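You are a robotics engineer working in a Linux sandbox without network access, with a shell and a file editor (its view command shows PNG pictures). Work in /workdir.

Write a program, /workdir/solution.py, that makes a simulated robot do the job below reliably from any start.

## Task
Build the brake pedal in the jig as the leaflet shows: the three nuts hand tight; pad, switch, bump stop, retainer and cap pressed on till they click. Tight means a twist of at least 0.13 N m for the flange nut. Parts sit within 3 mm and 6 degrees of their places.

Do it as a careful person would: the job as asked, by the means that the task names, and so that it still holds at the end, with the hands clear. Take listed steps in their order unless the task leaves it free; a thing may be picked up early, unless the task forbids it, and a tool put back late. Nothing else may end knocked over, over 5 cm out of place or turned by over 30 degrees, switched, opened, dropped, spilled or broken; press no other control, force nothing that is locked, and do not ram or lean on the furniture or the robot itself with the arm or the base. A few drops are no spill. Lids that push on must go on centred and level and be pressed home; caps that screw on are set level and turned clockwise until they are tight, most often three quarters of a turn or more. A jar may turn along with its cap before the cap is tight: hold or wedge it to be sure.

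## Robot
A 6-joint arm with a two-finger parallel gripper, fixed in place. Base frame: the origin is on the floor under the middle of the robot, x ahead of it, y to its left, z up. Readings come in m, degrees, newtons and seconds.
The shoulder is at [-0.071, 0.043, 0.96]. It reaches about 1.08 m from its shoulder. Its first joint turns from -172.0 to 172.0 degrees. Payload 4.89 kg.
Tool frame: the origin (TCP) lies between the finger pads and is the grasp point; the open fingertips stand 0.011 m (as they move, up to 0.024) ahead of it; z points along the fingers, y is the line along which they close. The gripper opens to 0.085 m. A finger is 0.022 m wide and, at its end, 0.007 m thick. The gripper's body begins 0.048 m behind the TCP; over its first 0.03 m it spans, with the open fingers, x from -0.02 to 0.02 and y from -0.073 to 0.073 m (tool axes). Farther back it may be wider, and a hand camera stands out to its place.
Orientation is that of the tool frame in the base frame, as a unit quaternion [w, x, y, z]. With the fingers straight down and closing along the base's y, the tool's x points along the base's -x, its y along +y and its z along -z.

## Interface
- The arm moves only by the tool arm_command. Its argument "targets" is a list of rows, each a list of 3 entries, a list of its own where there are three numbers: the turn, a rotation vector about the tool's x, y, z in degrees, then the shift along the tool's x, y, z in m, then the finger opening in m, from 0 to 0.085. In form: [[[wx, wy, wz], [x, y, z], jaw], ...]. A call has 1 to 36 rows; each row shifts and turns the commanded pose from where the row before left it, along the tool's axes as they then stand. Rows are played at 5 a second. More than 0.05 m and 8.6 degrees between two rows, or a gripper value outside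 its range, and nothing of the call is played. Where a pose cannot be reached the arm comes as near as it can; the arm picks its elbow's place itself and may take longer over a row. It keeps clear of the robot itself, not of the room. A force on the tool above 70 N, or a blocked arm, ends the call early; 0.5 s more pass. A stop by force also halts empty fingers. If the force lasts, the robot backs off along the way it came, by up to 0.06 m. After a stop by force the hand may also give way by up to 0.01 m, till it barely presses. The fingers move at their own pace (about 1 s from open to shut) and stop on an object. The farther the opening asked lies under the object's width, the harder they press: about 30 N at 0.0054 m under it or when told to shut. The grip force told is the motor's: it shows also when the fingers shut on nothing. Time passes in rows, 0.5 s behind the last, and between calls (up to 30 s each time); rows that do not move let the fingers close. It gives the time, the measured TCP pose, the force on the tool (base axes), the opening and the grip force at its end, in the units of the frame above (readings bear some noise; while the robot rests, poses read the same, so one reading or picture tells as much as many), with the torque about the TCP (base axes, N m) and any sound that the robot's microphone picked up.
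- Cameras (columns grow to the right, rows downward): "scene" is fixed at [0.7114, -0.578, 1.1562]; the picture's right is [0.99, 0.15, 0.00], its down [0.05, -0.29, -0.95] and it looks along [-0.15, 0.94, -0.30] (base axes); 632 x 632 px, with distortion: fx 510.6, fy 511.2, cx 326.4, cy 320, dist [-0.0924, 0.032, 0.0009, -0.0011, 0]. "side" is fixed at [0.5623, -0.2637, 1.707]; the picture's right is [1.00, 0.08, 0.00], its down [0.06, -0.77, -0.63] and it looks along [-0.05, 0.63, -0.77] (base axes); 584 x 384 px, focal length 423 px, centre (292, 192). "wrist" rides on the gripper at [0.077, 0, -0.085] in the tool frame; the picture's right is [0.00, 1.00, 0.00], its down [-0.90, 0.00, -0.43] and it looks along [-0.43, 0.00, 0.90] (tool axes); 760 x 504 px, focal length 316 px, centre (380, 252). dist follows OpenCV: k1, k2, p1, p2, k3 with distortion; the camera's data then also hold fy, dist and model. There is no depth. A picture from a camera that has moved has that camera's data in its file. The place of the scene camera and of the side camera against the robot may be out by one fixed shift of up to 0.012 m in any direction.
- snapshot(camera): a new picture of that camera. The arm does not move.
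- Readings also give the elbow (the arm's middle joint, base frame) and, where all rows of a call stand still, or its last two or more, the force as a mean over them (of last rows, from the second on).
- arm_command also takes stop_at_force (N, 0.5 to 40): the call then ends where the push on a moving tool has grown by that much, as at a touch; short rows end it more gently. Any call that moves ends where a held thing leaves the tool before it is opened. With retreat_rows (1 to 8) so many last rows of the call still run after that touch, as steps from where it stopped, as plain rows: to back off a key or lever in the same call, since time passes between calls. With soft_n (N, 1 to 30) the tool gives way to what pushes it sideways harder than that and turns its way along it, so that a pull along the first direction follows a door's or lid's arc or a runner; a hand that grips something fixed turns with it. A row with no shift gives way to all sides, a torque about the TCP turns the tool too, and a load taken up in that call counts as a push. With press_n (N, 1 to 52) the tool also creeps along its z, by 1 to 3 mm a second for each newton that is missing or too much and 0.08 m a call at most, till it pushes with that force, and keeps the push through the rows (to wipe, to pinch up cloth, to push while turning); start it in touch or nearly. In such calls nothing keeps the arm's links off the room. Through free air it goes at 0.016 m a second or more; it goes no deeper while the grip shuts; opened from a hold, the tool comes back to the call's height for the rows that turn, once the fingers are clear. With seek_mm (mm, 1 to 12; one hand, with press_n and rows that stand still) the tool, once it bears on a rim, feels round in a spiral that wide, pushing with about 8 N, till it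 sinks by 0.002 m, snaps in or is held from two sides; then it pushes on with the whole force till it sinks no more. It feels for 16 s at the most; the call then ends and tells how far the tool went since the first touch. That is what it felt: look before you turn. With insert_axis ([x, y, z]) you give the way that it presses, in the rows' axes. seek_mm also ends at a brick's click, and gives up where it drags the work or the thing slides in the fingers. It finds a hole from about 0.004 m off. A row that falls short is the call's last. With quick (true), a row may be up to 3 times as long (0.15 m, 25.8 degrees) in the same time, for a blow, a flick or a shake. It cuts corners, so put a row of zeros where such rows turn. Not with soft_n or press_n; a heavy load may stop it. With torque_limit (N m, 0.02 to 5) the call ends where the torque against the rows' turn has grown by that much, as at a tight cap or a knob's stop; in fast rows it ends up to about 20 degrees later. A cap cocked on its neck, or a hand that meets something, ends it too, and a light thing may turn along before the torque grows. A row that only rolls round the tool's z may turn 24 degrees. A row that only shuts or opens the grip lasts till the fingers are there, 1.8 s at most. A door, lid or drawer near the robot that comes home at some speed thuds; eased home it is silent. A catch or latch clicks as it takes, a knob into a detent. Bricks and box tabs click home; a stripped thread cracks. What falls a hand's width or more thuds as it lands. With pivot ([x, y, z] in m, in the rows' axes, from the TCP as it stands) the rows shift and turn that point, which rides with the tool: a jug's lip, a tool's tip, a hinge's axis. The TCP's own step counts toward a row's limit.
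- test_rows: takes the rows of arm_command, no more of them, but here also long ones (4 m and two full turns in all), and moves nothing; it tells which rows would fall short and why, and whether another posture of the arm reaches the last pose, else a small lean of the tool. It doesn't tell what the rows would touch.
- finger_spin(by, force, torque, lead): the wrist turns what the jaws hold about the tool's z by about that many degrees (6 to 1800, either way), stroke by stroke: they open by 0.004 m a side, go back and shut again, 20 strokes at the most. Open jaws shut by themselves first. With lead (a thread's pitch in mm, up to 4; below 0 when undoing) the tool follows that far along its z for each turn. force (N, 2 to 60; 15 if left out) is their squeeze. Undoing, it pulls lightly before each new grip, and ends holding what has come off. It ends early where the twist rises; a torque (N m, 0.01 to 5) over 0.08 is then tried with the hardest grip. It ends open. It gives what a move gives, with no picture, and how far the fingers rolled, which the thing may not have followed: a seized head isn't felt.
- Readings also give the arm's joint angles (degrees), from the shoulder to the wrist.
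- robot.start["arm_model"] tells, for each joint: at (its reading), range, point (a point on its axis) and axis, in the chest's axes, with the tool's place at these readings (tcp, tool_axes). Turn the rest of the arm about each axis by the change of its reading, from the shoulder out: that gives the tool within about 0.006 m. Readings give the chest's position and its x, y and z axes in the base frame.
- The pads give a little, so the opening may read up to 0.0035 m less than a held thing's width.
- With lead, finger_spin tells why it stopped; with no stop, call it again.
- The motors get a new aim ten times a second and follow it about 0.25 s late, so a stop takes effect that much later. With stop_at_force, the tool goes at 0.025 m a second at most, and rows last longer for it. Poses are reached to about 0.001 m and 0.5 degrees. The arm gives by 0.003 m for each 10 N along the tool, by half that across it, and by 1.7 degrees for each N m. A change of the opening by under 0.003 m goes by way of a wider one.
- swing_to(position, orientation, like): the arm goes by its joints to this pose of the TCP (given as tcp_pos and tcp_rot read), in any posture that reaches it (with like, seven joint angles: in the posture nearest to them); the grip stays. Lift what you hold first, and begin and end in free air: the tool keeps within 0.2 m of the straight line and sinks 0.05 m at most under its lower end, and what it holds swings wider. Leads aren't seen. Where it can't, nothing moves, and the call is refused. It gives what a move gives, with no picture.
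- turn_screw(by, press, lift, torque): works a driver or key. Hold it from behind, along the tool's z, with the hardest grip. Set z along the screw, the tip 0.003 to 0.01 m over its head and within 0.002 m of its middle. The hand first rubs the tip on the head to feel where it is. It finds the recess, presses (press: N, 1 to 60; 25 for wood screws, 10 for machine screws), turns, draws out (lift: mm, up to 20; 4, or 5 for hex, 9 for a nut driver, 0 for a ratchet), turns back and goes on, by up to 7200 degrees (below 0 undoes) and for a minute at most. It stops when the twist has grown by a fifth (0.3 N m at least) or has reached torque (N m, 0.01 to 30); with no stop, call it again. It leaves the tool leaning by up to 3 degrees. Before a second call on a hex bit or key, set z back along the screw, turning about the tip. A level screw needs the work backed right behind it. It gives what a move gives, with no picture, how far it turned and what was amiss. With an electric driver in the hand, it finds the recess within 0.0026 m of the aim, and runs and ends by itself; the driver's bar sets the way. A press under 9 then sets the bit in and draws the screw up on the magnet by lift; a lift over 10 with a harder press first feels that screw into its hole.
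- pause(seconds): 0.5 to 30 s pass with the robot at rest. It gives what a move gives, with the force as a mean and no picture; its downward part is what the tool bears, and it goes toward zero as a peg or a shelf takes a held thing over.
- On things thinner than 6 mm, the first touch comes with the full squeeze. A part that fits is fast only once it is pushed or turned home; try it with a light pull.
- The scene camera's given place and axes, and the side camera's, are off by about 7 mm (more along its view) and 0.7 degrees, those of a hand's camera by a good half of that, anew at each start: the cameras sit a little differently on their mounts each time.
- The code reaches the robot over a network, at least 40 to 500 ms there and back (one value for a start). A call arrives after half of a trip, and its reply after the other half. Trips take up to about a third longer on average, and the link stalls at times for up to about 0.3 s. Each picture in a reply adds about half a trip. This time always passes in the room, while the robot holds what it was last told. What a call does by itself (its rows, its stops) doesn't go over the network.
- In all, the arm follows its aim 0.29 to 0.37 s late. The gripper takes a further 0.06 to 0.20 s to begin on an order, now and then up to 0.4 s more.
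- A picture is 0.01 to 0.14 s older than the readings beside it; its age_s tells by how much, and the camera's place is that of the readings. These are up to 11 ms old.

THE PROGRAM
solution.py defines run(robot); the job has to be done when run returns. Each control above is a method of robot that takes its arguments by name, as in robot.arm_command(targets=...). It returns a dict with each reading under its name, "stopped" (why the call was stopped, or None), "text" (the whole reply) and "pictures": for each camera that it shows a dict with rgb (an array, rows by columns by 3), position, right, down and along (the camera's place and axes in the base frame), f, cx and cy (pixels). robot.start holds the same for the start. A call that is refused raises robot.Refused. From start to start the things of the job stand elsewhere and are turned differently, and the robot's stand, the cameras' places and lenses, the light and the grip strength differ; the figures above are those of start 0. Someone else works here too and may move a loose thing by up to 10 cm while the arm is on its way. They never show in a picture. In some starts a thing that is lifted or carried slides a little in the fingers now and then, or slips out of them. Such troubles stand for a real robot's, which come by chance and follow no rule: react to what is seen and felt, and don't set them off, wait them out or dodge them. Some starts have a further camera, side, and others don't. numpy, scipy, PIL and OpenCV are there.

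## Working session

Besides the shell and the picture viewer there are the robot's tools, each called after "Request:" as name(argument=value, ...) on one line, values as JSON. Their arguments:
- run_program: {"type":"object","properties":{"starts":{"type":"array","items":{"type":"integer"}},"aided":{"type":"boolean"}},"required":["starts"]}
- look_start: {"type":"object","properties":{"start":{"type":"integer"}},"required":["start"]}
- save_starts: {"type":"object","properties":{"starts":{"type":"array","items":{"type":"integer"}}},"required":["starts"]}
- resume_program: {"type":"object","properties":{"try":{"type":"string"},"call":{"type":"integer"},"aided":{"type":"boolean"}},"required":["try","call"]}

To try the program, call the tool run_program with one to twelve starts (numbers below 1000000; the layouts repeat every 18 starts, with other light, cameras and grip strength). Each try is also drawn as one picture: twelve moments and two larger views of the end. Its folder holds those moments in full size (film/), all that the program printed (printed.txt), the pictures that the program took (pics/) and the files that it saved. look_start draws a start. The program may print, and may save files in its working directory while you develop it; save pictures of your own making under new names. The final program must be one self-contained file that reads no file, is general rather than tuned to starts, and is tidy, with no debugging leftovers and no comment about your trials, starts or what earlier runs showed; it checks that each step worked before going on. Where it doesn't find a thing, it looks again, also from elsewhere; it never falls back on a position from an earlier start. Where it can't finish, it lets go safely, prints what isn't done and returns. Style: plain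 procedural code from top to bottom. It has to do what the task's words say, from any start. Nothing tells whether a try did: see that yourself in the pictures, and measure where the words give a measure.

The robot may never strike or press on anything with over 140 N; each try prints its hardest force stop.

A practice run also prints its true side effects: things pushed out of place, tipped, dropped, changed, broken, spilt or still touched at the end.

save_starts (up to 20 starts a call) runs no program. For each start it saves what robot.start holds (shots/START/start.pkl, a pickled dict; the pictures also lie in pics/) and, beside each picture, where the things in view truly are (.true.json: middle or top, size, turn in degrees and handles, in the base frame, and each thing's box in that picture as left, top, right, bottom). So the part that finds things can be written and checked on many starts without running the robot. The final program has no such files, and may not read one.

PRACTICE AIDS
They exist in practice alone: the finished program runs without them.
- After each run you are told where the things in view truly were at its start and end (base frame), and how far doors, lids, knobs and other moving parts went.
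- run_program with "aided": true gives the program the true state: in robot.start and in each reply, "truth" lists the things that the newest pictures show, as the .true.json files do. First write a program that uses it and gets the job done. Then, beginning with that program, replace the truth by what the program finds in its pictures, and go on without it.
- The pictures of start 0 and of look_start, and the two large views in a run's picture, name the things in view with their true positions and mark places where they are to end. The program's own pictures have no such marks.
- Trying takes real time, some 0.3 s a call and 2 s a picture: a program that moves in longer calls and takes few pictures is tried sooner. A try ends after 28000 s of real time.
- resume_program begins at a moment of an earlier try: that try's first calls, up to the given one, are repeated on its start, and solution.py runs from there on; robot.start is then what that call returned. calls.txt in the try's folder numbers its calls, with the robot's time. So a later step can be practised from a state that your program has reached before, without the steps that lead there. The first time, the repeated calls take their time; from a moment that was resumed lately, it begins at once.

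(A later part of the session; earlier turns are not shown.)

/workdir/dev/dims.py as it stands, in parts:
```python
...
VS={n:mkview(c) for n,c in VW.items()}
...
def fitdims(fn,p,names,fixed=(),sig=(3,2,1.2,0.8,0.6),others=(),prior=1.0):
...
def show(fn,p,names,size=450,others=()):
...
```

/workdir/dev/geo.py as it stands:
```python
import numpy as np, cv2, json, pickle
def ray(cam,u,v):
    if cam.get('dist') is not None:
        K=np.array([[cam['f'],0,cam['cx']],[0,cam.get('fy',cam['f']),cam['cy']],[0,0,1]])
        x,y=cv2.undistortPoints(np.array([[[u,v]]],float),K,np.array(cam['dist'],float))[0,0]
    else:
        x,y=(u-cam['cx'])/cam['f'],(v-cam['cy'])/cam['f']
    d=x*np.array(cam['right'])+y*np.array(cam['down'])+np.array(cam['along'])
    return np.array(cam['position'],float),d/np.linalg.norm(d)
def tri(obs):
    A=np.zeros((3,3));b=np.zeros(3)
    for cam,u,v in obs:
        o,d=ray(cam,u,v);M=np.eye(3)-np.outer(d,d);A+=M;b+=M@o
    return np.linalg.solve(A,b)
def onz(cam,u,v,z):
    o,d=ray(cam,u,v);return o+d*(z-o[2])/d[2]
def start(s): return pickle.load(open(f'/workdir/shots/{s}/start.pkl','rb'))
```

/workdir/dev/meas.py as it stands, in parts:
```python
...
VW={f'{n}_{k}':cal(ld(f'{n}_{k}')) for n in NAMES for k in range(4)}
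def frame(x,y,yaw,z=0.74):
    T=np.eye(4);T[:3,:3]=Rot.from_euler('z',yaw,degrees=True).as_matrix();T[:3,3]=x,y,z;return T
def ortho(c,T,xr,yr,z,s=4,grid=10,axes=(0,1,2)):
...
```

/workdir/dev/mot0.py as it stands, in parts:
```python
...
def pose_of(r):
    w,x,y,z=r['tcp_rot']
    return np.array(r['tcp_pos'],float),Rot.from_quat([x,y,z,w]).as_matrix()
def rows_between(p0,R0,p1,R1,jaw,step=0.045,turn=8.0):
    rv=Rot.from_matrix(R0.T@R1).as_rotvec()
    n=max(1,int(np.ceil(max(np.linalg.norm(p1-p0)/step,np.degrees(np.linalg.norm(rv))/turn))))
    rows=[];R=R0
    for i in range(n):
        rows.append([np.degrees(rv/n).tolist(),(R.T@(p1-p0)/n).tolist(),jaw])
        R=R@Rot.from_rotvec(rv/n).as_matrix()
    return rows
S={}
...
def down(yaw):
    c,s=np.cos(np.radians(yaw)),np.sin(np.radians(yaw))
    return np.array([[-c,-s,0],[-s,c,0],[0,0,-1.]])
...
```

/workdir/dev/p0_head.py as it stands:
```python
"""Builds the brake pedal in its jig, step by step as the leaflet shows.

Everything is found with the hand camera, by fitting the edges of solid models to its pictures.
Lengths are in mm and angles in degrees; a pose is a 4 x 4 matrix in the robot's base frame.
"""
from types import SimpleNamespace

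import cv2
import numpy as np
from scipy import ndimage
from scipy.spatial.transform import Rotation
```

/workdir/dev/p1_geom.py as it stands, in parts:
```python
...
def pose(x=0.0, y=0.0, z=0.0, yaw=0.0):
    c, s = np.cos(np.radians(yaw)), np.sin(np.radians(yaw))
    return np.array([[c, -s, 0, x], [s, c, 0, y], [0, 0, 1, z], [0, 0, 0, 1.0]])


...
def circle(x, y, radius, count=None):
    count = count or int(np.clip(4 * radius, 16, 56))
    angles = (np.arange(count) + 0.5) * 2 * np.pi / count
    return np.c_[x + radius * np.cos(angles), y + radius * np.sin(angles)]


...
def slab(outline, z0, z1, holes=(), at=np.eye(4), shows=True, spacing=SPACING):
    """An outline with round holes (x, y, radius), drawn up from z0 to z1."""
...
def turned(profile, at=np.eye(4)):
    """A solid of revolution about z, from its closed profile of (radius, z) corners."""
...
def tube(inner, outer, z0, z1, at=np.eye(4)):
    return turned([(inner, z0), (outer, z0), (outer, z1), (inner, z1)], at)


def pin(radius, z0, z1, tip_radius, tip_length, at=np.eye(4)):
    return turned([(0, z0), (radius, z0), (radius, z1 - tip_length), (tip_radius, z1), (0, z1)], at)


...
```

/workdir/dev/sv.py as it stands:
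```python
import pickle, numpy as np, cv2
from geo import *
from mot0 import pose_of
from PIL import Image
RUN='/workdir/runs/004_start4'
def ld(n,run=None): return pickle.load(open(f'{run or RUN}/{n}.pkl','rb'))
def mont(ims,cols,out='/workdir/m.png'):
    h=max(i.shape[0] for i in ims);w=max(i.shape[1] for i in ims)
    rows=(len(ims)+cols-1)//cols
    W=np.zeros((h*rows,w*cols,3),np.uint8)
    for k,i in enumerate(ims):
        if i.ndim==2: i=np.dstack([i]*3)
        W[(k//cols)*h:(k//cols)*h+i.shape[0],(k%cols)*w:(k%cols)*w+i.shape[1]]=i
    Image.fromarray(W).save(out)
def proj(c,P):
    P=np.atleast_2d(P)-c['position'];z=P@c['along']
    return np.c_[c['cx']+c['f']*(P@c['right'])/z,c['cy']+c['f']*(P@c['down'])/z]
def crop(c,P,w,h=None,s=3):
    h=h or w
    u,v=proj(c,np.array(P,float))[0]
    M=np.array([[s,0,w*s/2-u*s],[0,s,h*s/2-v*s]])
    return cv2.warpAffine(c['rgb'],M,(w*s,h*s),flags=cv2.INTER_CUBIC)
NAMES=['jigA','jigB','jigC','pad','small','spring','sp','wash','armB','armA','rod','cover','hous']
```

View /workdir/m.png

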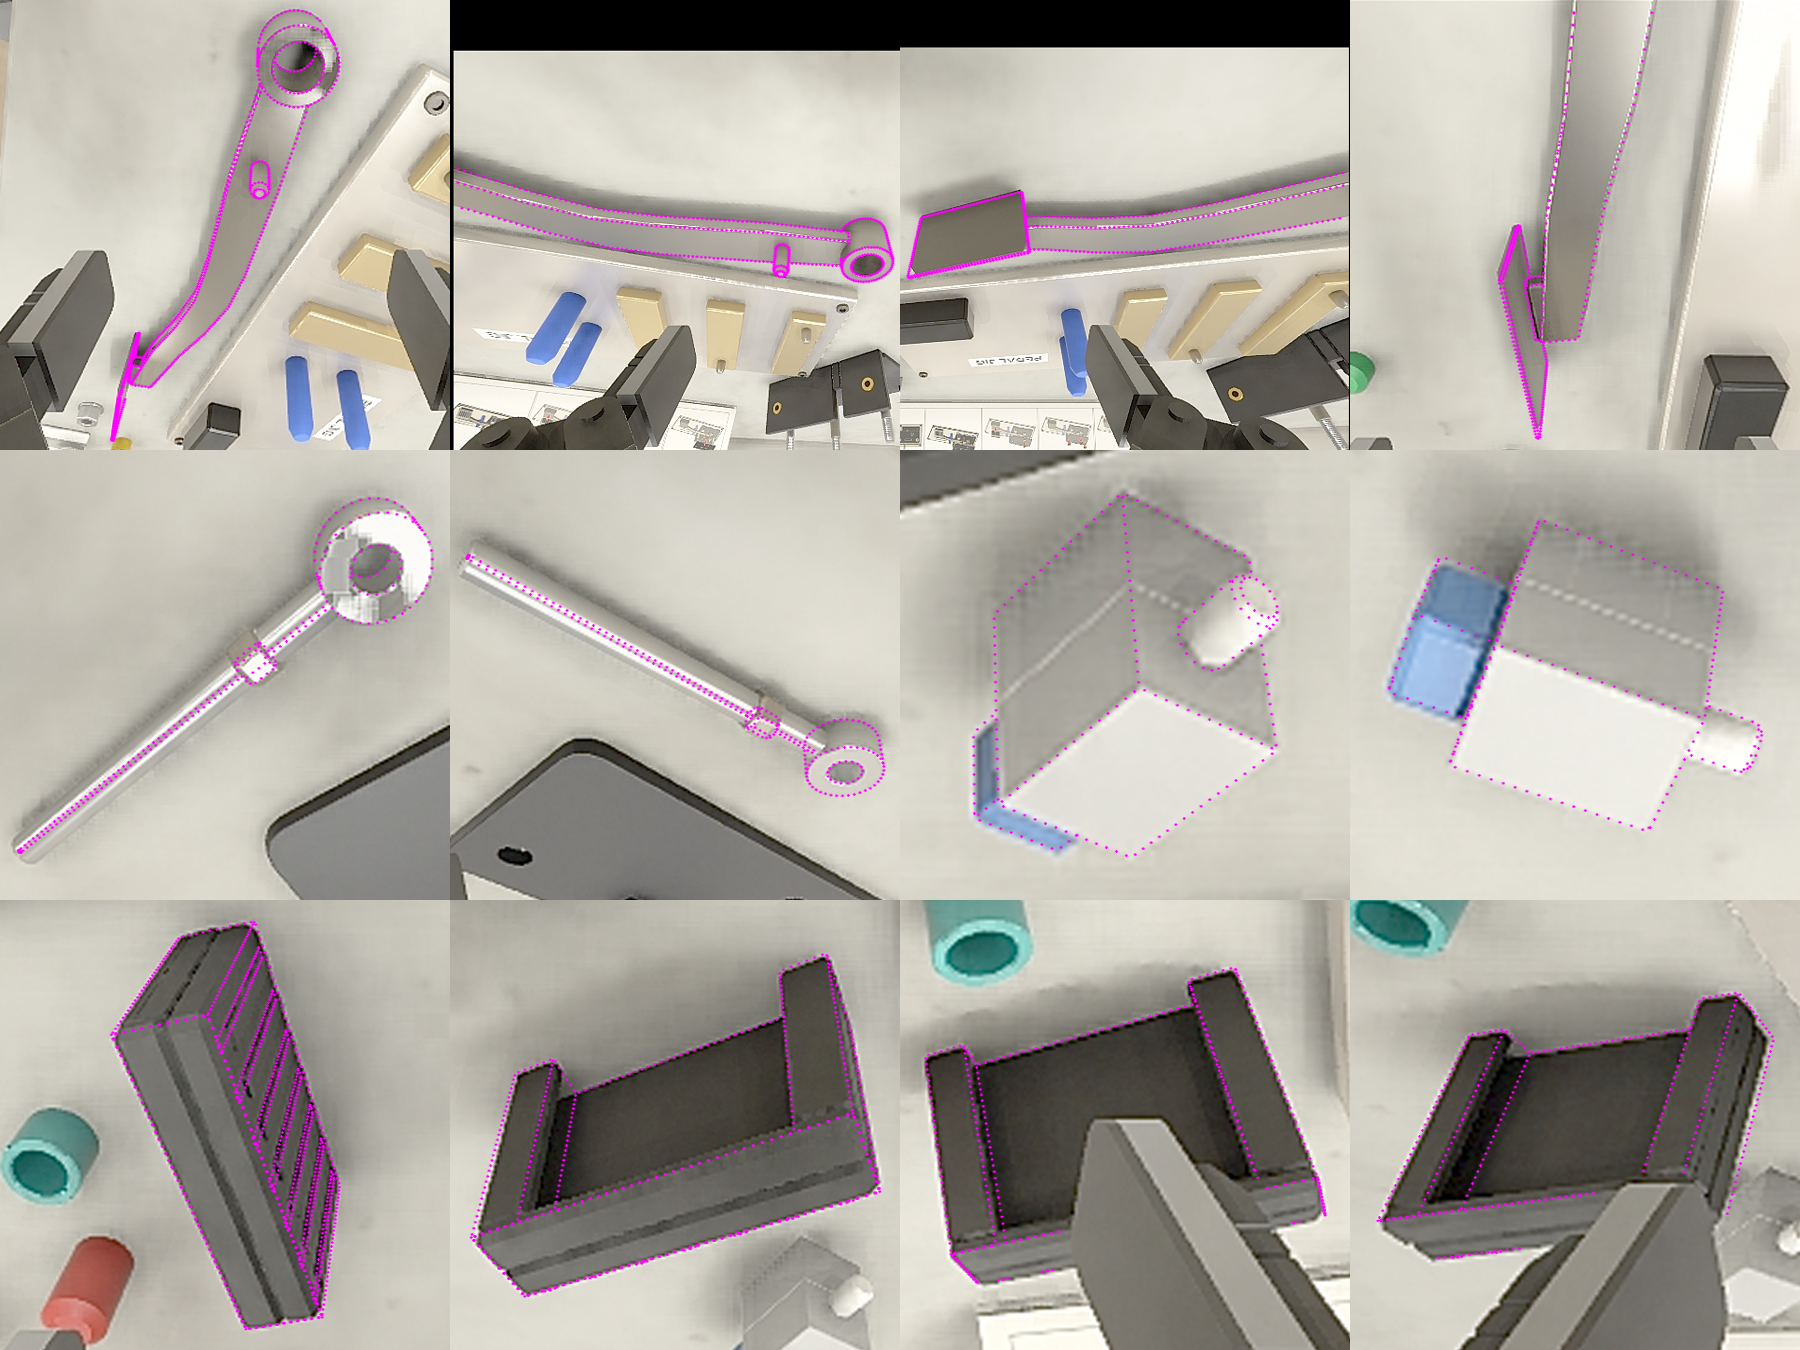

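```bash
cd /workdir/dev; cat > d4.py <<'EOF'
from dims import *
from geo import onz
from meas import ortho,frame
ims=[]
ALL=list(VS)
def near(x,y): return [n for n in ALL if np.linalg.norm(VS[n].T[:3,3]-[x,y,750])<230]
def do(name,prof,p,z=740,fixed=(),n=1):
    fn=lambda p:(prof(p),pose(p.X,p.Y,z,getattr(p,'yaw',0)))
    print(name,end=': ');N=near(p['X'],p['Y'])
    q=fitdims(fn,p,N,fixed=[k for k in p if k not in('X','Y','yaw')],sig=(5,3,2)) 
    q=fitdims(fn,q,N,fixed=fixed,sig=(2,1.2,0.8,0.6))
    N=sorted(N,key=lambda k:abs(np.hypot(*(VS[k].T[:2,3]-[p['X'],p['Y']]))-90))
    ims.extend(show(fn,q,N,300)[:n]);return q
import sys,io
bush=lambda p:[turned([(p.ri,0),(p.rf,0),(p.rf,p.t),(p.ro,p.t),(p.ro,p.h-p.c),(p.rt,p.h),(p.ri,p.h)])]
do('bush',bush,dict(X=613,Y=32,ri=6.3,rf=13,t=4,ro=9,h=16,c=2,rt=8),n=2)
do('bush2',lambda p:[turned([(p.ri,0),(p.rt,0),(p.ro,p.c),(p.ro,p.t),(p.rf,p.t),(p.rf,p.h),(p.ri,p.h)])],dict(X=589,Y=171,ri=6.3,rf=13,t=12,ro=9,h=16,c=2,rt=8),fixed=('c','rt'))
do('spacer',lambda p:[tube(p.ri,p.ro,0,p.h)],dict(X=638,Y=66,ri=5.5,ro=8.4,h=55.5))
do('sleeve',lambda p:[turned([(p.ri,0),(p.ro,0),(p.ro,p.h-p.c),(p.ro-p.c,p.h),(p.ri,p.h)])],dict(X=594,Y=247,ri=6.3,ro=9,h=15,c=1))
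do('bump',lambda p:[pin(p.r,0,p.h,p.tr,p.tl)],dict(X=617,Y=218,r=8,h=28,tr=5,tl=3))
do('ret',lambda p:[pin(p.r,0,p.h,p.tr,p.tl)],dict(X=526,Y=200,r=9,h=13,tr=7.5,tl=1.5))
c=onz(VW['jigC_3'],738,68,0.75)*1000;print(c)
do('cap',lambda p:[pin(p.r,0,p.h,p.tr,p.tl)],dict(X=c[0],Y=c[1],r=8,h=13,tr=5,tl=3),n=2)
do('washer',lambda p:[tube(p.ri,p.ro,p.z-2,p.z)],dict(X=506,Y=159,ri=6.5,ro=13,z=14))
c=onz(VW['jigC_0'],20,199,0.755)*1000;print(c)
nut=lambda p:[tube(p.ri,p.rf,0,p.t),slab(circle(0,0,p.rh,6),p.t,p.h,holes=[(0,0,p.ri)])]
do('nut',nut,dict(X=c[0],Y=c[1],yaw=10,ri=4.6,rf=10.5,t=2.5,rh=9.2,h=14),n=2)
mont(ims,6)
mont([ortho(VW['spring_0'],frame(0.804,0.258,-135),(-60,60),(-45,45),1,5),ortho(VW['spring_0'],frame(0.804,0.258,-135),(-60,60),(-45,45),13,5),ortho(VW['wash_2'],frame(0.524,0.138,-45),(-60,60),(-45,45),4,5)],3,'/workdir/m2.png')
EOF
python3 d4.py | grep -v '^[a-z0-9]*: X' 
```

```text
X=612.51 Y=31.65 ri=6.19 rf=12.97 t=3.89 ro=7.81 h=15.92 c=-0.00 rt=6.19 | support 0.71
X=589.24 Y=170.41 ri=6.20 rf=13.04 t=15.66 ro=9.12 h=15.68 | support 0.58
X=638.28 Y=65.93 ri=5.40 ro=8.36 h=54.91 | support 0.74
X=593.54 Y=247.06 ri=6.33 ro=8.92 h=14.54 c=2.59 | support 0.69
X=616.86 Y=218.12 r=7.92 h=27.69 tr=5.08 tl=3.24 | support 0.74
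X=526.34 Y=199.75 r=8.93 h=11.11 tr=8.98 tl=0.02 | support 0.77
[376.0618179  208.51393655 750.        ]
X=372.04 Y=206.92 r=8.00 h=12.50 tr=5.07 tl=3.18? | support 0.74
X=506.10 Y=158.53 ri=6.48 ro=12.82 z=13.72 | support 0.70
[682.16752708 196.86996163 755.        ]
X=686.55 Y=194.69 yaw=7.71? ri=5.37 rf=10.94 t=-0.04 rh=9.85 h=11.72 | support 0.59
```

View /workdir/m.png

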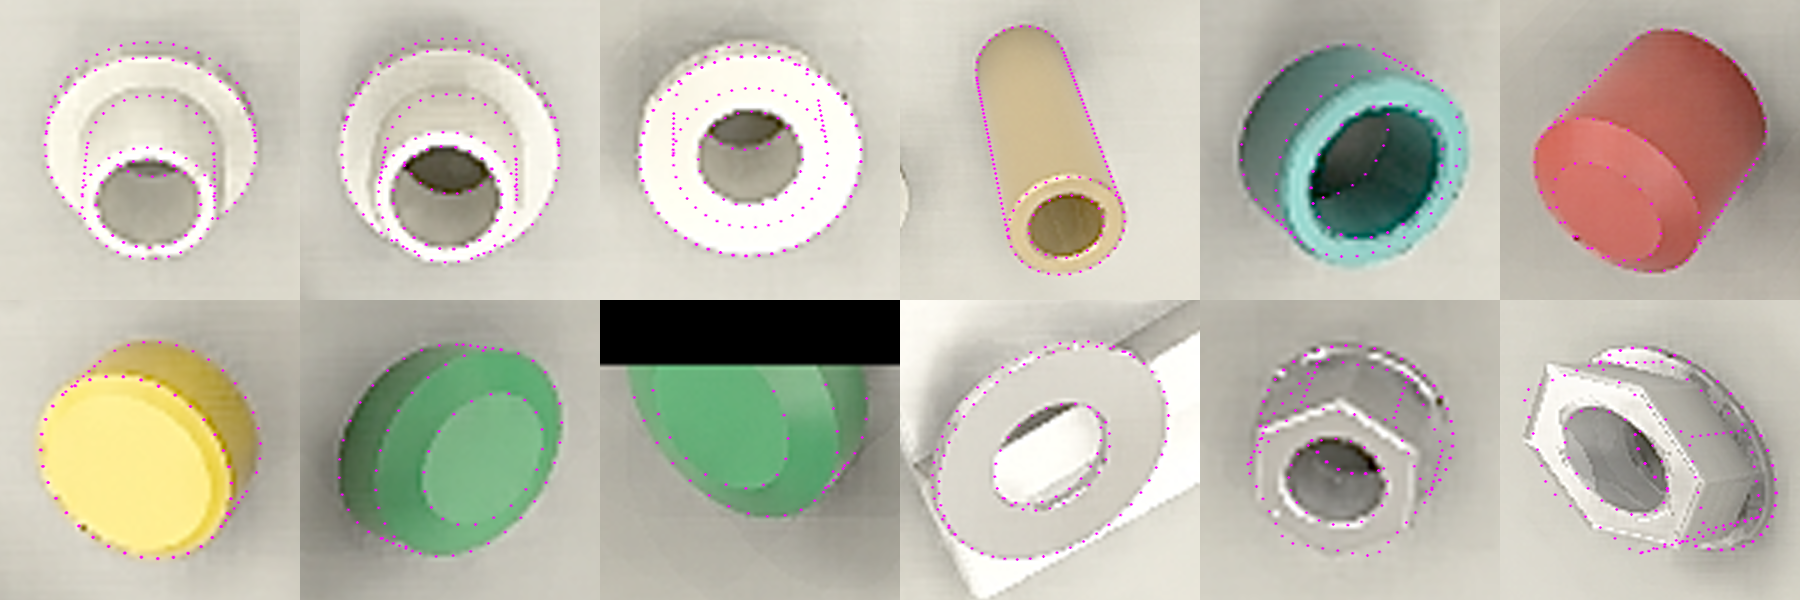

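View /workdir/m2.png

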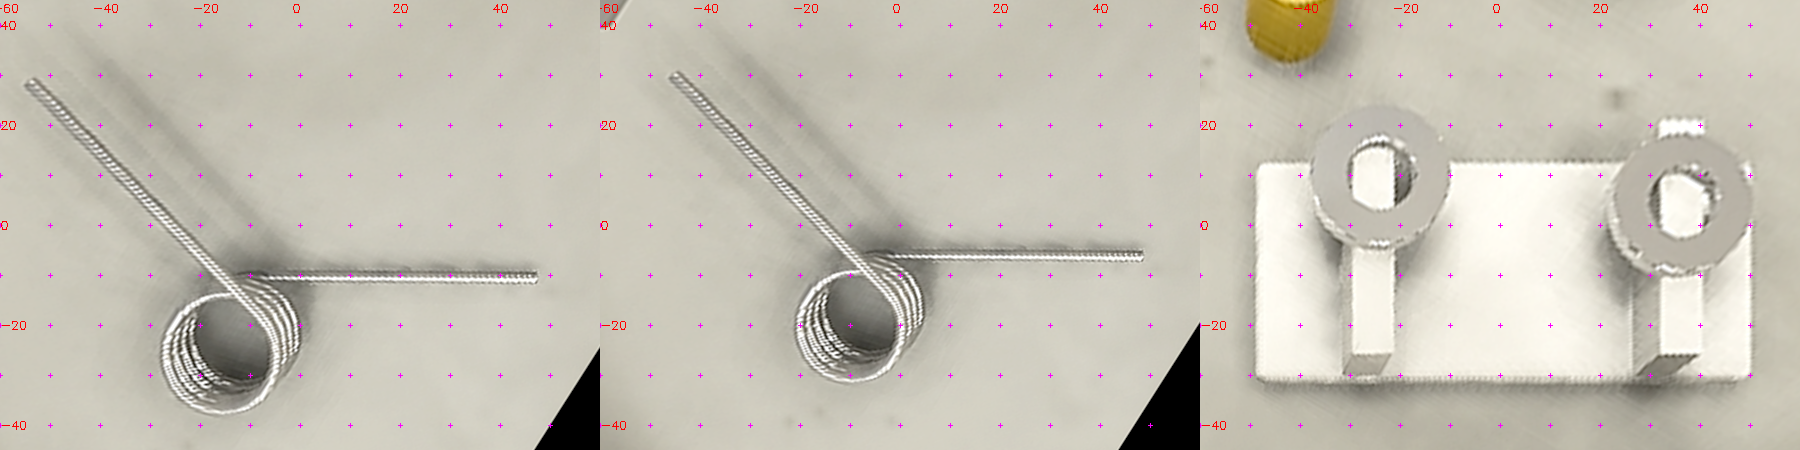

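```bash
cd /workdir/dev
python3 - <<'EOF'
import json,glob,numpy as np
for s in range(18):
    th={}
    for f in glob.glob(f'/workdir/shots/{s}/pics/*.true.json'):
        for t in json.load(open(f))['things']: th[(t['name'],tuple(t['centre']))]=t
    if not th: continue
    L=sorted((np.hypot(t['centre'][0]-0.06,t['centre'][1]),t['name'],np.degrees(np.arctan2(t['centre'][1],t['centre'][0]-0.06))) for t in th.values())
    print(s,len(L),'near %.2f %s'%L[0][:2],'| bearing %.0f..%.0f'%(min(l[2] for l in L),max(l[2] for l in L)),'| far',' '.join('%s %.2f'%(n.split()[-1],d) for d,n,b in L if d>0.86), '| z',set(t['foot_top_z'][0] for t in th.values()))
EOF
python3 -c "
from PIL import Image
W=Image.new('RGB',(584*3,384*4))
for k,i in enumerate(range(6,18)):
    W.paste(Image.open(f'/workdir/shots/{i}/pics/000_side.png'),((k%3)*584,(k//3)*384))
W.save('/workdir/m.png')
"
```

```text
0 16 near 0.56 bare pedal arm | bearing 12..76 | far switch 0.86 pad 0.88 stop 0.88 housing 0.93 tube 0.95 | z {0.74, 0.752, 0.739}
1 16 near 0.57 spacer tube | bearing 21..82 | far spring 0.89 switch 0.90 sleeve 0.90 cover 0.93 pad 0.97 bush 1.03 housing 1.05 | z {0.74, 0.752, 0.739}
3 16 near 0.43 thrust washer | bearing -32..51 | far housing 0.87 | z {0.74, 0.752, 0.739}
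4 16 near 0.45 spacer tube | bearing 3..89 | far  | z {0.74, 0.752, 0.739}
7 16 near 0.54 flanged bush | bearing 14..81 | far switch 0.88 tube 0.88 pad 0.98 housing 0.98 | z {0.74, 0.752, 0.739, 0.744}
8 16 near 0.41 bump stop | bearing 4..86 | far pad 0.88 | z {0.74, 0.744, 0.739, 0.752}
9 16 near 0.54 thrust washer | bearing 12..81 | far tube 0.88 housing 0.98 | z {0.74, 0.752, 0.739}
10 16 near 0.42 rod retainer | bearing 0..82 | far  | z {0.74, 0.752, 0.739}
12 16 near 0.54 bare pedal arm | bearing 0..76 | far spring 0.87 retainer 0.87 | z {0.74, 0.744, 0.739, 0.752}
14 16 near 0.55 thrust washer | bearing 7..85 | far pad 0.95 stop 0.96 | z {0.74, 0.752, 0.739}
15 16 near 0.56 bare pedal arm | bearing 7..74 | far switch 0.87 pad 0.89 stop 0.92 housing 0.94 spring 1.01 | z {0.74, 0.752, 0.739}
16 16 near 0.59 rod retainer | bearing 15..79 | far stop 0.88 spring 0.90 housing 0.92 pad 0.99 tube 0.99 | z {0.74, 0.752, 0.739}
17 16 near 0.42 bare pedal arm | bearing -8..82 | far  | z {0.74, 0.744, 0.739}
```

View /workdir/m.png

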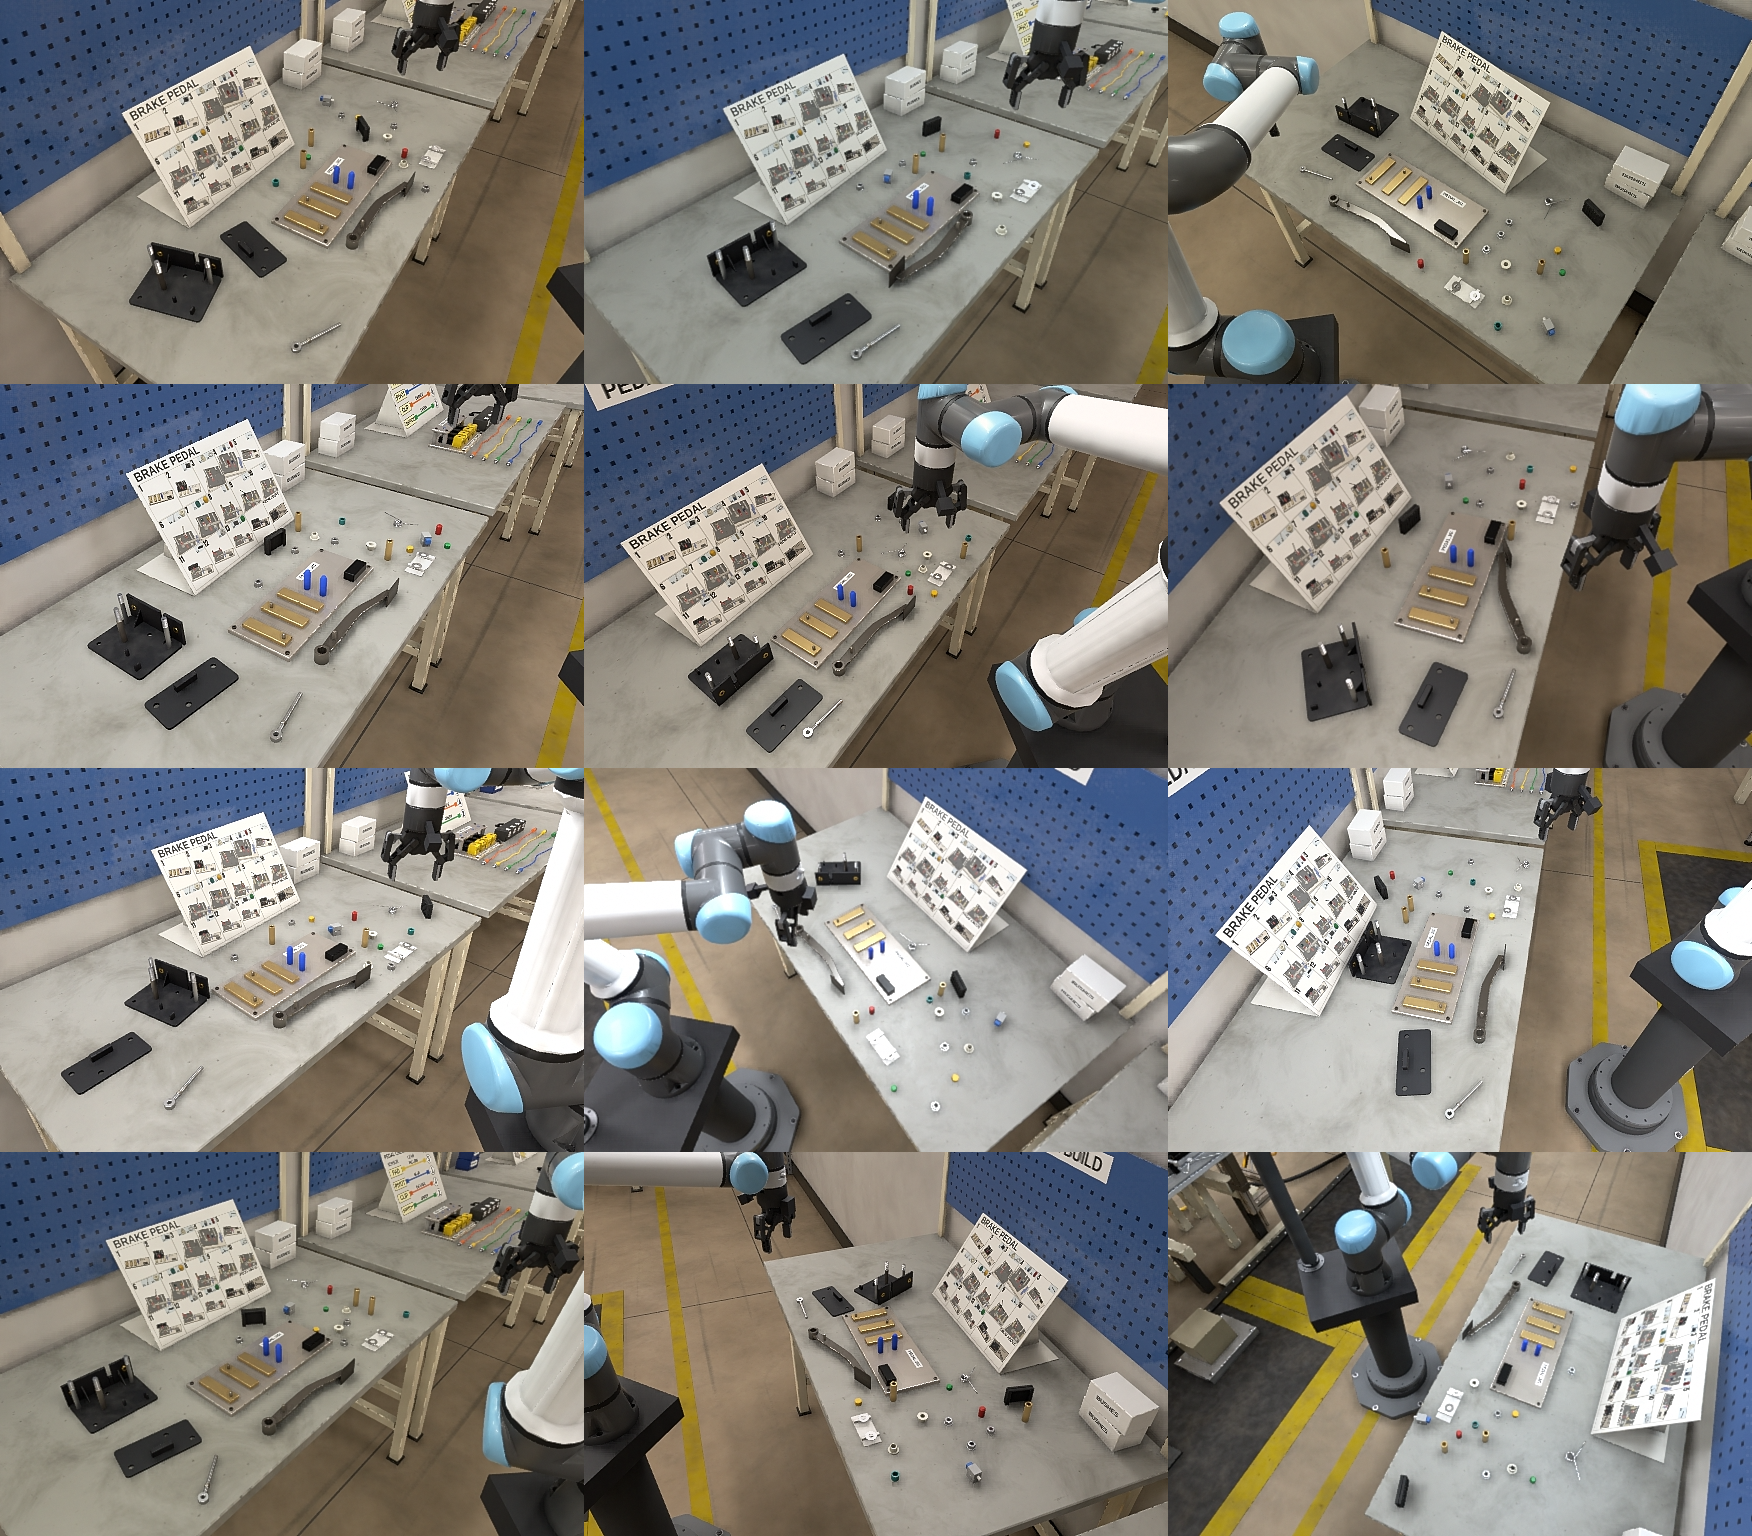

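```bash
cd /workdir/dev; python3 - <<'EOF'
import json,glob,numpy as np
for s in range(18):
    th={}
    for f in glob.glob(f'/workdir/shots/{s}/pics/*.true.json'):
        for t in json.load(open(f))['things']: th[(t['name'],tuple(t['centre']))]=t
    for t in th.values():
        if t['tilt'] not in (0,180) and not(t['name']=='push rod' and t['tilt']==1): print(s,t['name'],t['centre'],t['tilt'],t['foot_top_z'])
EOF
python3 -c "
from sv import *
L=[]
for s,u,v in [(7,441,191),(8,297,292),(12,400,184),(17,281,252),(11,378,125),(13,300,277),(6,433,156)]:
    im=start(s)['pictures']['side']['rgb'];L.append(cv2.resize(im[v-30:v+30,u-30:u+30],(240,240),interpolation=cv2.INTER_CUBIC))
mont(L,7)
"
```

```text
0 return spring [0.712, 0.348, 0.748] 1 [0.74, 0.756]
7 thrust washer [0.6, 0.251, 0.752] 32 [0.744, 0.76]
8 thrust washer [0.464, 0.18, 0.752] 32 [0.744, 0.76]
12 thrust washer [0.64, 0.144, 0.752] 32 [0.744, 0.76]
17 thrust washer [0.531, 0.125, 0.751] 29 [0.744, 0.759]
```

View /workdir/m.png

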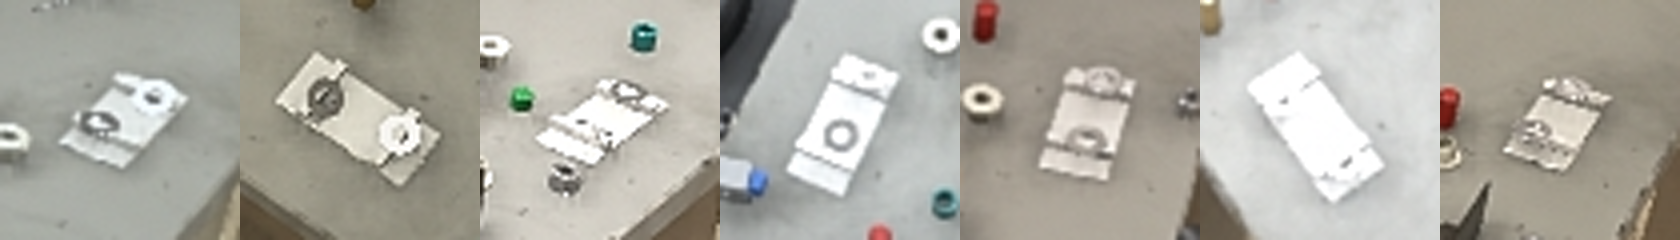

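```bash
cd /workdir/dev
cat mot0.py > ../solution.py; cat >> ../solution.py <<'EOF'
def run(robot):
    S['r']=robot.start
    log=open('log.txt','w')
    pc,Rc=pose_of(robot.start)
    def cmd(p,R,jaw=0.085,extra=0,tag='',**kw):
        nonlocal pc,Rc
        rows=rows_between(pc,Rc,np.array(p,float),R,jaw)+[[[0,0,0],[0,0,0],jaw]]*extra
        r=robot.arm_command(targets=rows,**kw);S['r']=r
        pc,Rc=np.array(p,float),R
        p2,R2=pose_of(r)
        print(tag,r['clock'],((p2-pc)*1000).round(1),np.degrees(Rot.from_matrix(R2@R.T).as_rotvec()).round(2),r['wrist_force'],r['ft_torque'],r['grip_width'],r['stopped'],file=log)
        return r
    P=np.array([0.16,0.80,0.83]);R=down(70)
    cmd(P+[0,0,0.2],R,tag='far');cmd(P,R,tag='far')
    cmd(P,R,tag='zero');cmd(P,R,extra=4,tag='zero5')
    for d in [(0.5,0,0),(1,0,0),(1,0.3,0),(1,0.6,0),(0,0,0),(0,0,-0.5),(0,0,-1),(0,0,0),(10,0,0),(0,0,0),(0,10,0),(0,0,0),(0,0,30),(0,0,0)]:
        cmd(P+np.array(d)/1000,R,tag=str(d))
    P=np.array([0.2,0.52,0.83]);P=np.array([0.19,0.63,0.83])
    cmd(P,R,tag='over free')
    for j in (0.085,0.05,0.03,0.015,0.0):
        cmd(P,R,j,extra=5,tag='jaw');s=robot.snapshot(camera='wrist');pickle.dump((S['r'],s['pictures']['wrist']),open(f'jaw{int(j*1000)}.pkl','wb'))
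    for sf,n in ((3,1),(3,10),(8,1)):
        cmd(P+[0,0,-0.056],R,0,tag='low')
        rows=[[[0,0,0],[0,0,0.014/n],0]]*n
        r=robot.arm_command(targets=rows,stop_at_force=sf);print(r['text'][:330],file=log)
        print('keys',[k for k in r],file=log)
        r=robot.arm_command(targets=[[[0,0,0],[0,0,0],0]]*3);print('still',r['tcp_pos'],r['wrist_force'],file=log)
        pc,Rc=pose_of(r)
    cmd(P+[0,0,-0.063],R,0,tag='low')
    r=robot.arm_command(targets=[[[0,0,0],[0,0,0],0]]*5,press_n=10);print(r['text'][:330],file=log)
    pc,Rc=pose_of(r)
    cmd(P+[0,0,0.1],R,0.03,tag='up')
    t=robot.test_rows(targets=[[[0,0,0],[-0.5,0,0],0]]);print(t,file=log)
    cmd([0.68,-0.2,0.95],down(15),0.012,tag='show');robot.snapshot(camera='scene')
    cmd([0.68,-0.2,0.95],down(105),0.012,tag='show');robot.snapshot(camera='scene')
EOF
sed -i 's/P=np.array(\[0.16,0.80,0.83\])/P=np.array([0.19,0.70,0.86])/' ../solution.py
```

```text
(no output)
```

Request:
run_program(starts=[4], aided=true)

```text
start 4: the program ran to its end; ended at 68 s after 46 calls; force stops 0; side effects: none; picture: runs/005_start4/film.png
truly, at the start (base frame, m): pedal housing middle [0.347, 0.691, 0.786], turned -172.0 degrees; bare pedal arm middle [0.327, 0.377, 0.763], turned -37.0 degrees; thrust washer middle [0.506, 0.159, 0.753], turned -43.0 degrees; flanged bush middle [0.613, 0.032, 0.748], turned 121.0 degrees; spacer tube middle [0.507, 0.063, 0.768], turned 125.0 degrees; thrust washer middle [0.542, 0.116, 0.753], turned -31.0 degrees; flanged bush middle [0.589, 0.171, 0.748], turned -75.0 degrees; spacer tube middle [0.638, 0.066, 0.768], turned -60.0 degrees; push rod middle [0.074, 0.56, 0.745], turned -134.0 degrees; spring sleeve middle [0.594, 0.247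, 0.748], turned -72.0 degrees; return spring middle [0.796, 0.176, 0.747], turned -146.0 degrees; housing cover middle [0.09, 0.663, 0.751], turned -53.0 degrees; ribbed pad middle [0.625, 0.292, 0.765], turned 137.0 degrees; rod retainer middle [0.526, 0.2, 0.746], turned -79.0 degrees; bump stop middle [0.617, 0.218, 0.754], turned -135.0 degrees; stop lamp switch middle [0.675, 0.347, 0.755], turned 80.0 degrees
truly, at the end (base frame, m): pedal housing middle [0.347, 0.691, 0.786], turned -172.0 degrees; bare pedal arm middle [0.327, 0.377, 0.763], turned -37.0 degrees; thrust washer middle [0.506, 0.159, 0.753], turned -43.0 degrees; flanged bush middle [0.613, 0.032, 0.748], turned 121.0 degrees; spacer tube middle [0.507, 0.063, 0.768], turned 125.0 degrees; thrust washer middle [0.542, 0.116, 0.753], turned -31.0 degrees; flanged bush middle [0.589, 0.171, 0.748], turned -75.0 degrees; spacer tube middle [0.638, 0.066, 0.768], turned -60.0 degrees; push rod middle [0.074, 0.56, 0.745], turned -134.0 degrees; spring sleeve middle [0.594, 0.247, 0.748], turned -72.0 degrees; return spring middle [0.796, 0.176, 0.747], turned -146.0 degrees; housing cover middle [0.09, 0.663, 0.751], turned -53.0 degrees; ribbed pad middle [0.625, 0.292, 0.765], turned 137.0 degrees; rod retainer middle [0.526, 0.2, 0.746], turned -79.0 degrees; bump stop middle [0.617, 0.218, 0.754], turned -135.0 degrees; stop lamp switch middle [0.675, 0.347, 0.755], turned 80.0 degrees
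```

```bash
cd /workdir/dev; grep -v -e '^joint' -e '^elbow' -e '^chest' -e '^keys' -e tcp_rot ../runs/005_start4/log.txt | cut -c1-260 | cut -c1-400; python3 -c "
from sv import *
import glob
L=[ld(f'jaw{j}','/workdir/runs/005_start4')[1]['rgb'][250:,130:630] for j in (50,30,0)]
L=[np.sqrt(x*255.).astype(np.uint8) for x in L]
f=sorted(glob.glob('/workdir/runs/005_start4/pics/*scene.png'))[1:]
L+=[np.sqrt(np.array(Image.open(x).convert('RGB').resize((500,500)))*255.).astype(np.uint8) for x in f]
mont(L,3)
"
```

```text
far 3.7 [-0.1  0.6  0.7] [-0.22 -0.29 -0.2 ] [0.4, -0.3, -0.8] [0.01, 0.0, -0.03] 0.0851 None
far 5.6 [-0.9  0.4  0.3] [-0.19 -0.13 -0.2 ] [0.1, -0.4, 0.3] [-0.01, 0.01, 0.05] 0.0851 None
zero 6.7 [-0.9  0.4  0.8] [-0.12 -0.23 -0.2 ] [-0.4, -0.2, -0.2] [-0.02, -0.04, 0.0] 0.0851 None
zero5 8.6 [-0.9  0.4  0.7] [-0.12 -0.23 -0.2 ] [-1.1, 0.9, -0.2] [0.0, 0.0, 0.01] 0.0851 None
(0.5, 0, 0) 9.8 [-0.4  0.8  0.5] [-0.12 -0.23 -0.2 ] [-0.1, 1.5, 0.4] [0.02, -0.02, 0.0] 0.0851 None
(1, 0, 0) 10.8 [-0.9  0.7  0.5] [-0.12 -0.23 -0.2 ] [0.2, 0.8, -0.6] [-0.01, 0.03, 0.02] 0.0851 None
(1, 0.3, 0) 11.9 [-0.1  0.9  0.8] [-0.12 -0.23 -0.2 ] [0.4, 0.0, 0.3] [-0.02, 0.0, 0.0] 0.0851 None
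(1, 0.6, 0) 13.0 [-0.1  0.6  0.8] [-0.12 -0.23 -0.2 ] [0.2, -0.5, 0.8] [0.0, -0.01, -0.02] 0.0851 None
(0, 0, 0) 14.1 [ 0.5 -0.2  0.9] [-0.12 -0.23 -0.2 ] [0.1, -0.3, -0.4] [-0.04, -0.01, -0.02] 0.0851 None
(0, 0, -0.5) 15.2 [ 0.5 -0.2  1.3] [-0.12 -0.23 -0.2 ] [-0.4, 0.0, -0.2] [0.03, -0.02, -0.01] 0.0851 None
(0, 0, -1) 16.3 [0.4 0.  0.4] [-0.12 -0.23 -0.2 ] [0.0, 0.2, 0.3] [-0.01, -0.04, 0.01] 0.0851 None
(0, 0, 0) 17.4 [0.  0.9 0.6] [-0.12 -0.23 -0.2 ] [-0.4, 0.6, -0.7] [-0.01, -0.02, 0.01] 0.0851 None
(10, 0, 0) 18.5 [ 0.2 -0.1  0.6] [-0.12 -0.23 -0.2 ] [-0.3, 0.1, -0.5] [-0.03, -0.02, 0.02] 0.0851 None
(0, 0, 0) 19.6 [0.4 0.  0.8] [-0.06 -0.32 -0.2 ] [0.1, 0.4, -0.1] [0.02, 0.01, -0.01] 0.0851 None
(0, 10, 0) 20.6 [0.3 0.1 0.8] [-0.19 -0.13 -0.2 ] [-0.1, -0.2, 0.9] [-0.01, 0.0, -0.01] 0.0851 None
(0, 0, 0) 21.7 [0.1 0.1 0.4] [-0.12 -0.23 -0.2 ] [0.0, 0.2, 0.1] [0.0, -0.02, -0.01] 0.0851 None
(0, 0, 30) 22.8 [0.2 0.3 0.8] [-0.12 -0.23 -0.2 ] [-0.2, 0.1, 0.6] [0.01, -0.03, 0.03] 0.0851 None
(0, 0, 0) 23.9 [0.3 0.9 1.2] [-0.12 -0.23 -0.2 ] [0.7, 0.5, 1.0] [-0.02, 0.04, -0.02] 0.0851 None
over free 25.2 [-0.9  0.4  0.9] [ 0.13 -0.19 -0.2 ] [-0.2, 0.2, 0.8] [0.03, -0.02, -0.01] 0.0851 None
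jaw 27.2 [-1.1  0.7  0.7] [-0.03 -0.16 -0.2 ] [-0.2, 0.2, -0.2] [0.0, -0.01, 0.0] 0.0851 None
jaw 30.3 [-1.1  0.7  0.7] [-0.03 -0.16 -0.2 ] [0.1, -0.2, 0.8] [0.0, 0.01, -0.01] 0.0505 None
jaw 33.2 [-1.1  0.7  0.7] [-0.03 -0.16 -0.2 ] [-0.4, 0.9, -0.5] [0.01, 0.01, 0.01] 0.0305 None
jaw 36.1 [-1.1  0.7  0.7] [-0.03 -0.16 -0.2 ] [-0.1, 0.2, -0.3] [-0.01, -0.04, -0.02] 0.015 None
jaw 39.0 [-1.1  0.7  0.7] [-0.03 -0.16 -0.2 ] [0.0, 1.0, -0.1] [-0.01, 0.03, -0.03] 0.0 None
low 40.7 [-1.1  0.8  0.7] [-0.03 -0.16 -0.2 ] [-0.1, -0.1, 0.4] [0.01, 0.0, 0.02] 0.0 None
clock: 42.4
tcp_pos: [0.1897, 0.631, 0.7638]
wrist_force: [-1.4, -0.1, -1.1]
ft_torque: [0.01, -0.02, 0.01]
grip_width: 0.0
grip_force: 28.3
ch
still [0.1897, 0.6311, 0.7638] [-0.2, 0.6, 0.9]
low 45.0 [ 0.7 -0.5  0.3] [0.51 0.08 0.3 ] [-0.6, 0.2, 0.6] [0.03, -0.01, 0.03] 0.0 None
clock: 47.8
tcp_pos: [0.1905, 0.6293, 0.7638]
wrist_force: [0.5, -1.2, 0.5]
ft_torque: [-0.01, 0.0, 0.02]
grip_width: 0.0
grip_force: 27.9
ches
still [0.1905, 0.6293, 0.7638] [0.6, -0.1, -0.5]
low 50.4 [-0.1  0.1 -0.6] [-0.29  0.22 -0.2 ] [-0.6, -0.9, -0.5] [-0.02, -0.02, 0.0] 0.0 None
clock: 52.1
tcp_pos: [0.19, 0.6298, 0.764]
wrist_force: [-0.6, 0.0, 0.8]
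ft_torque: [0.03, 0.0, 0.0]
grip_width: 0.0
grip_force: 28.0
still [0.19, 0.6298, 0.764] [0.7, 0.3, 0.2]
low 54.7 [ 0.8  0.3 -0.1] [-0.03 -0.16  0.3 ] [-0.2, -0.3, 0.0] [-0.01, 0.0, 0.02] 0.0 None
clock: 56.6
tcp_pos: [0.1907, 0.6303, 0.7637]
wrist_force: [1.4, -1.2, 8.6]
mean force: [0.74, -1.53, 7.81]
ft_torque: [-0.06, -0.02, -0.03]
grip_width: 0.0
grip_force: 27.7
up 58.2 [-0.4 -0.2 -2.8] [ 0.31  0.36 -0.2 ] [0.1, 0.0, 0.1] [0.02, 0.02, 0.0] 0.0301 None
{'stopped': None, 'text': 'would fall short: row 1 (row 1: joint 3 at its end (1 is at the shoulder); short by 0.241 m and 0.0 degrees; no clear posture reaches the last pose from here)', 'would fall short': 'row 1 (row 1: joint 3 at its end (1 is at the shoul
show 63.8 [-3.5 -2.4 -8.5] [ 0.04  0.58 -0.41] [-0.2, -0.6, -0.1] [0.03, 0.0, 0.02] 0.0119 None
show 67.5 [-2.6 -1.9 -8.4] [-0.11  0.23 -0.3 ] [-0.6, -0.7, 0.0] [0.0, 0.0, -0.02] 0.0119 None
```

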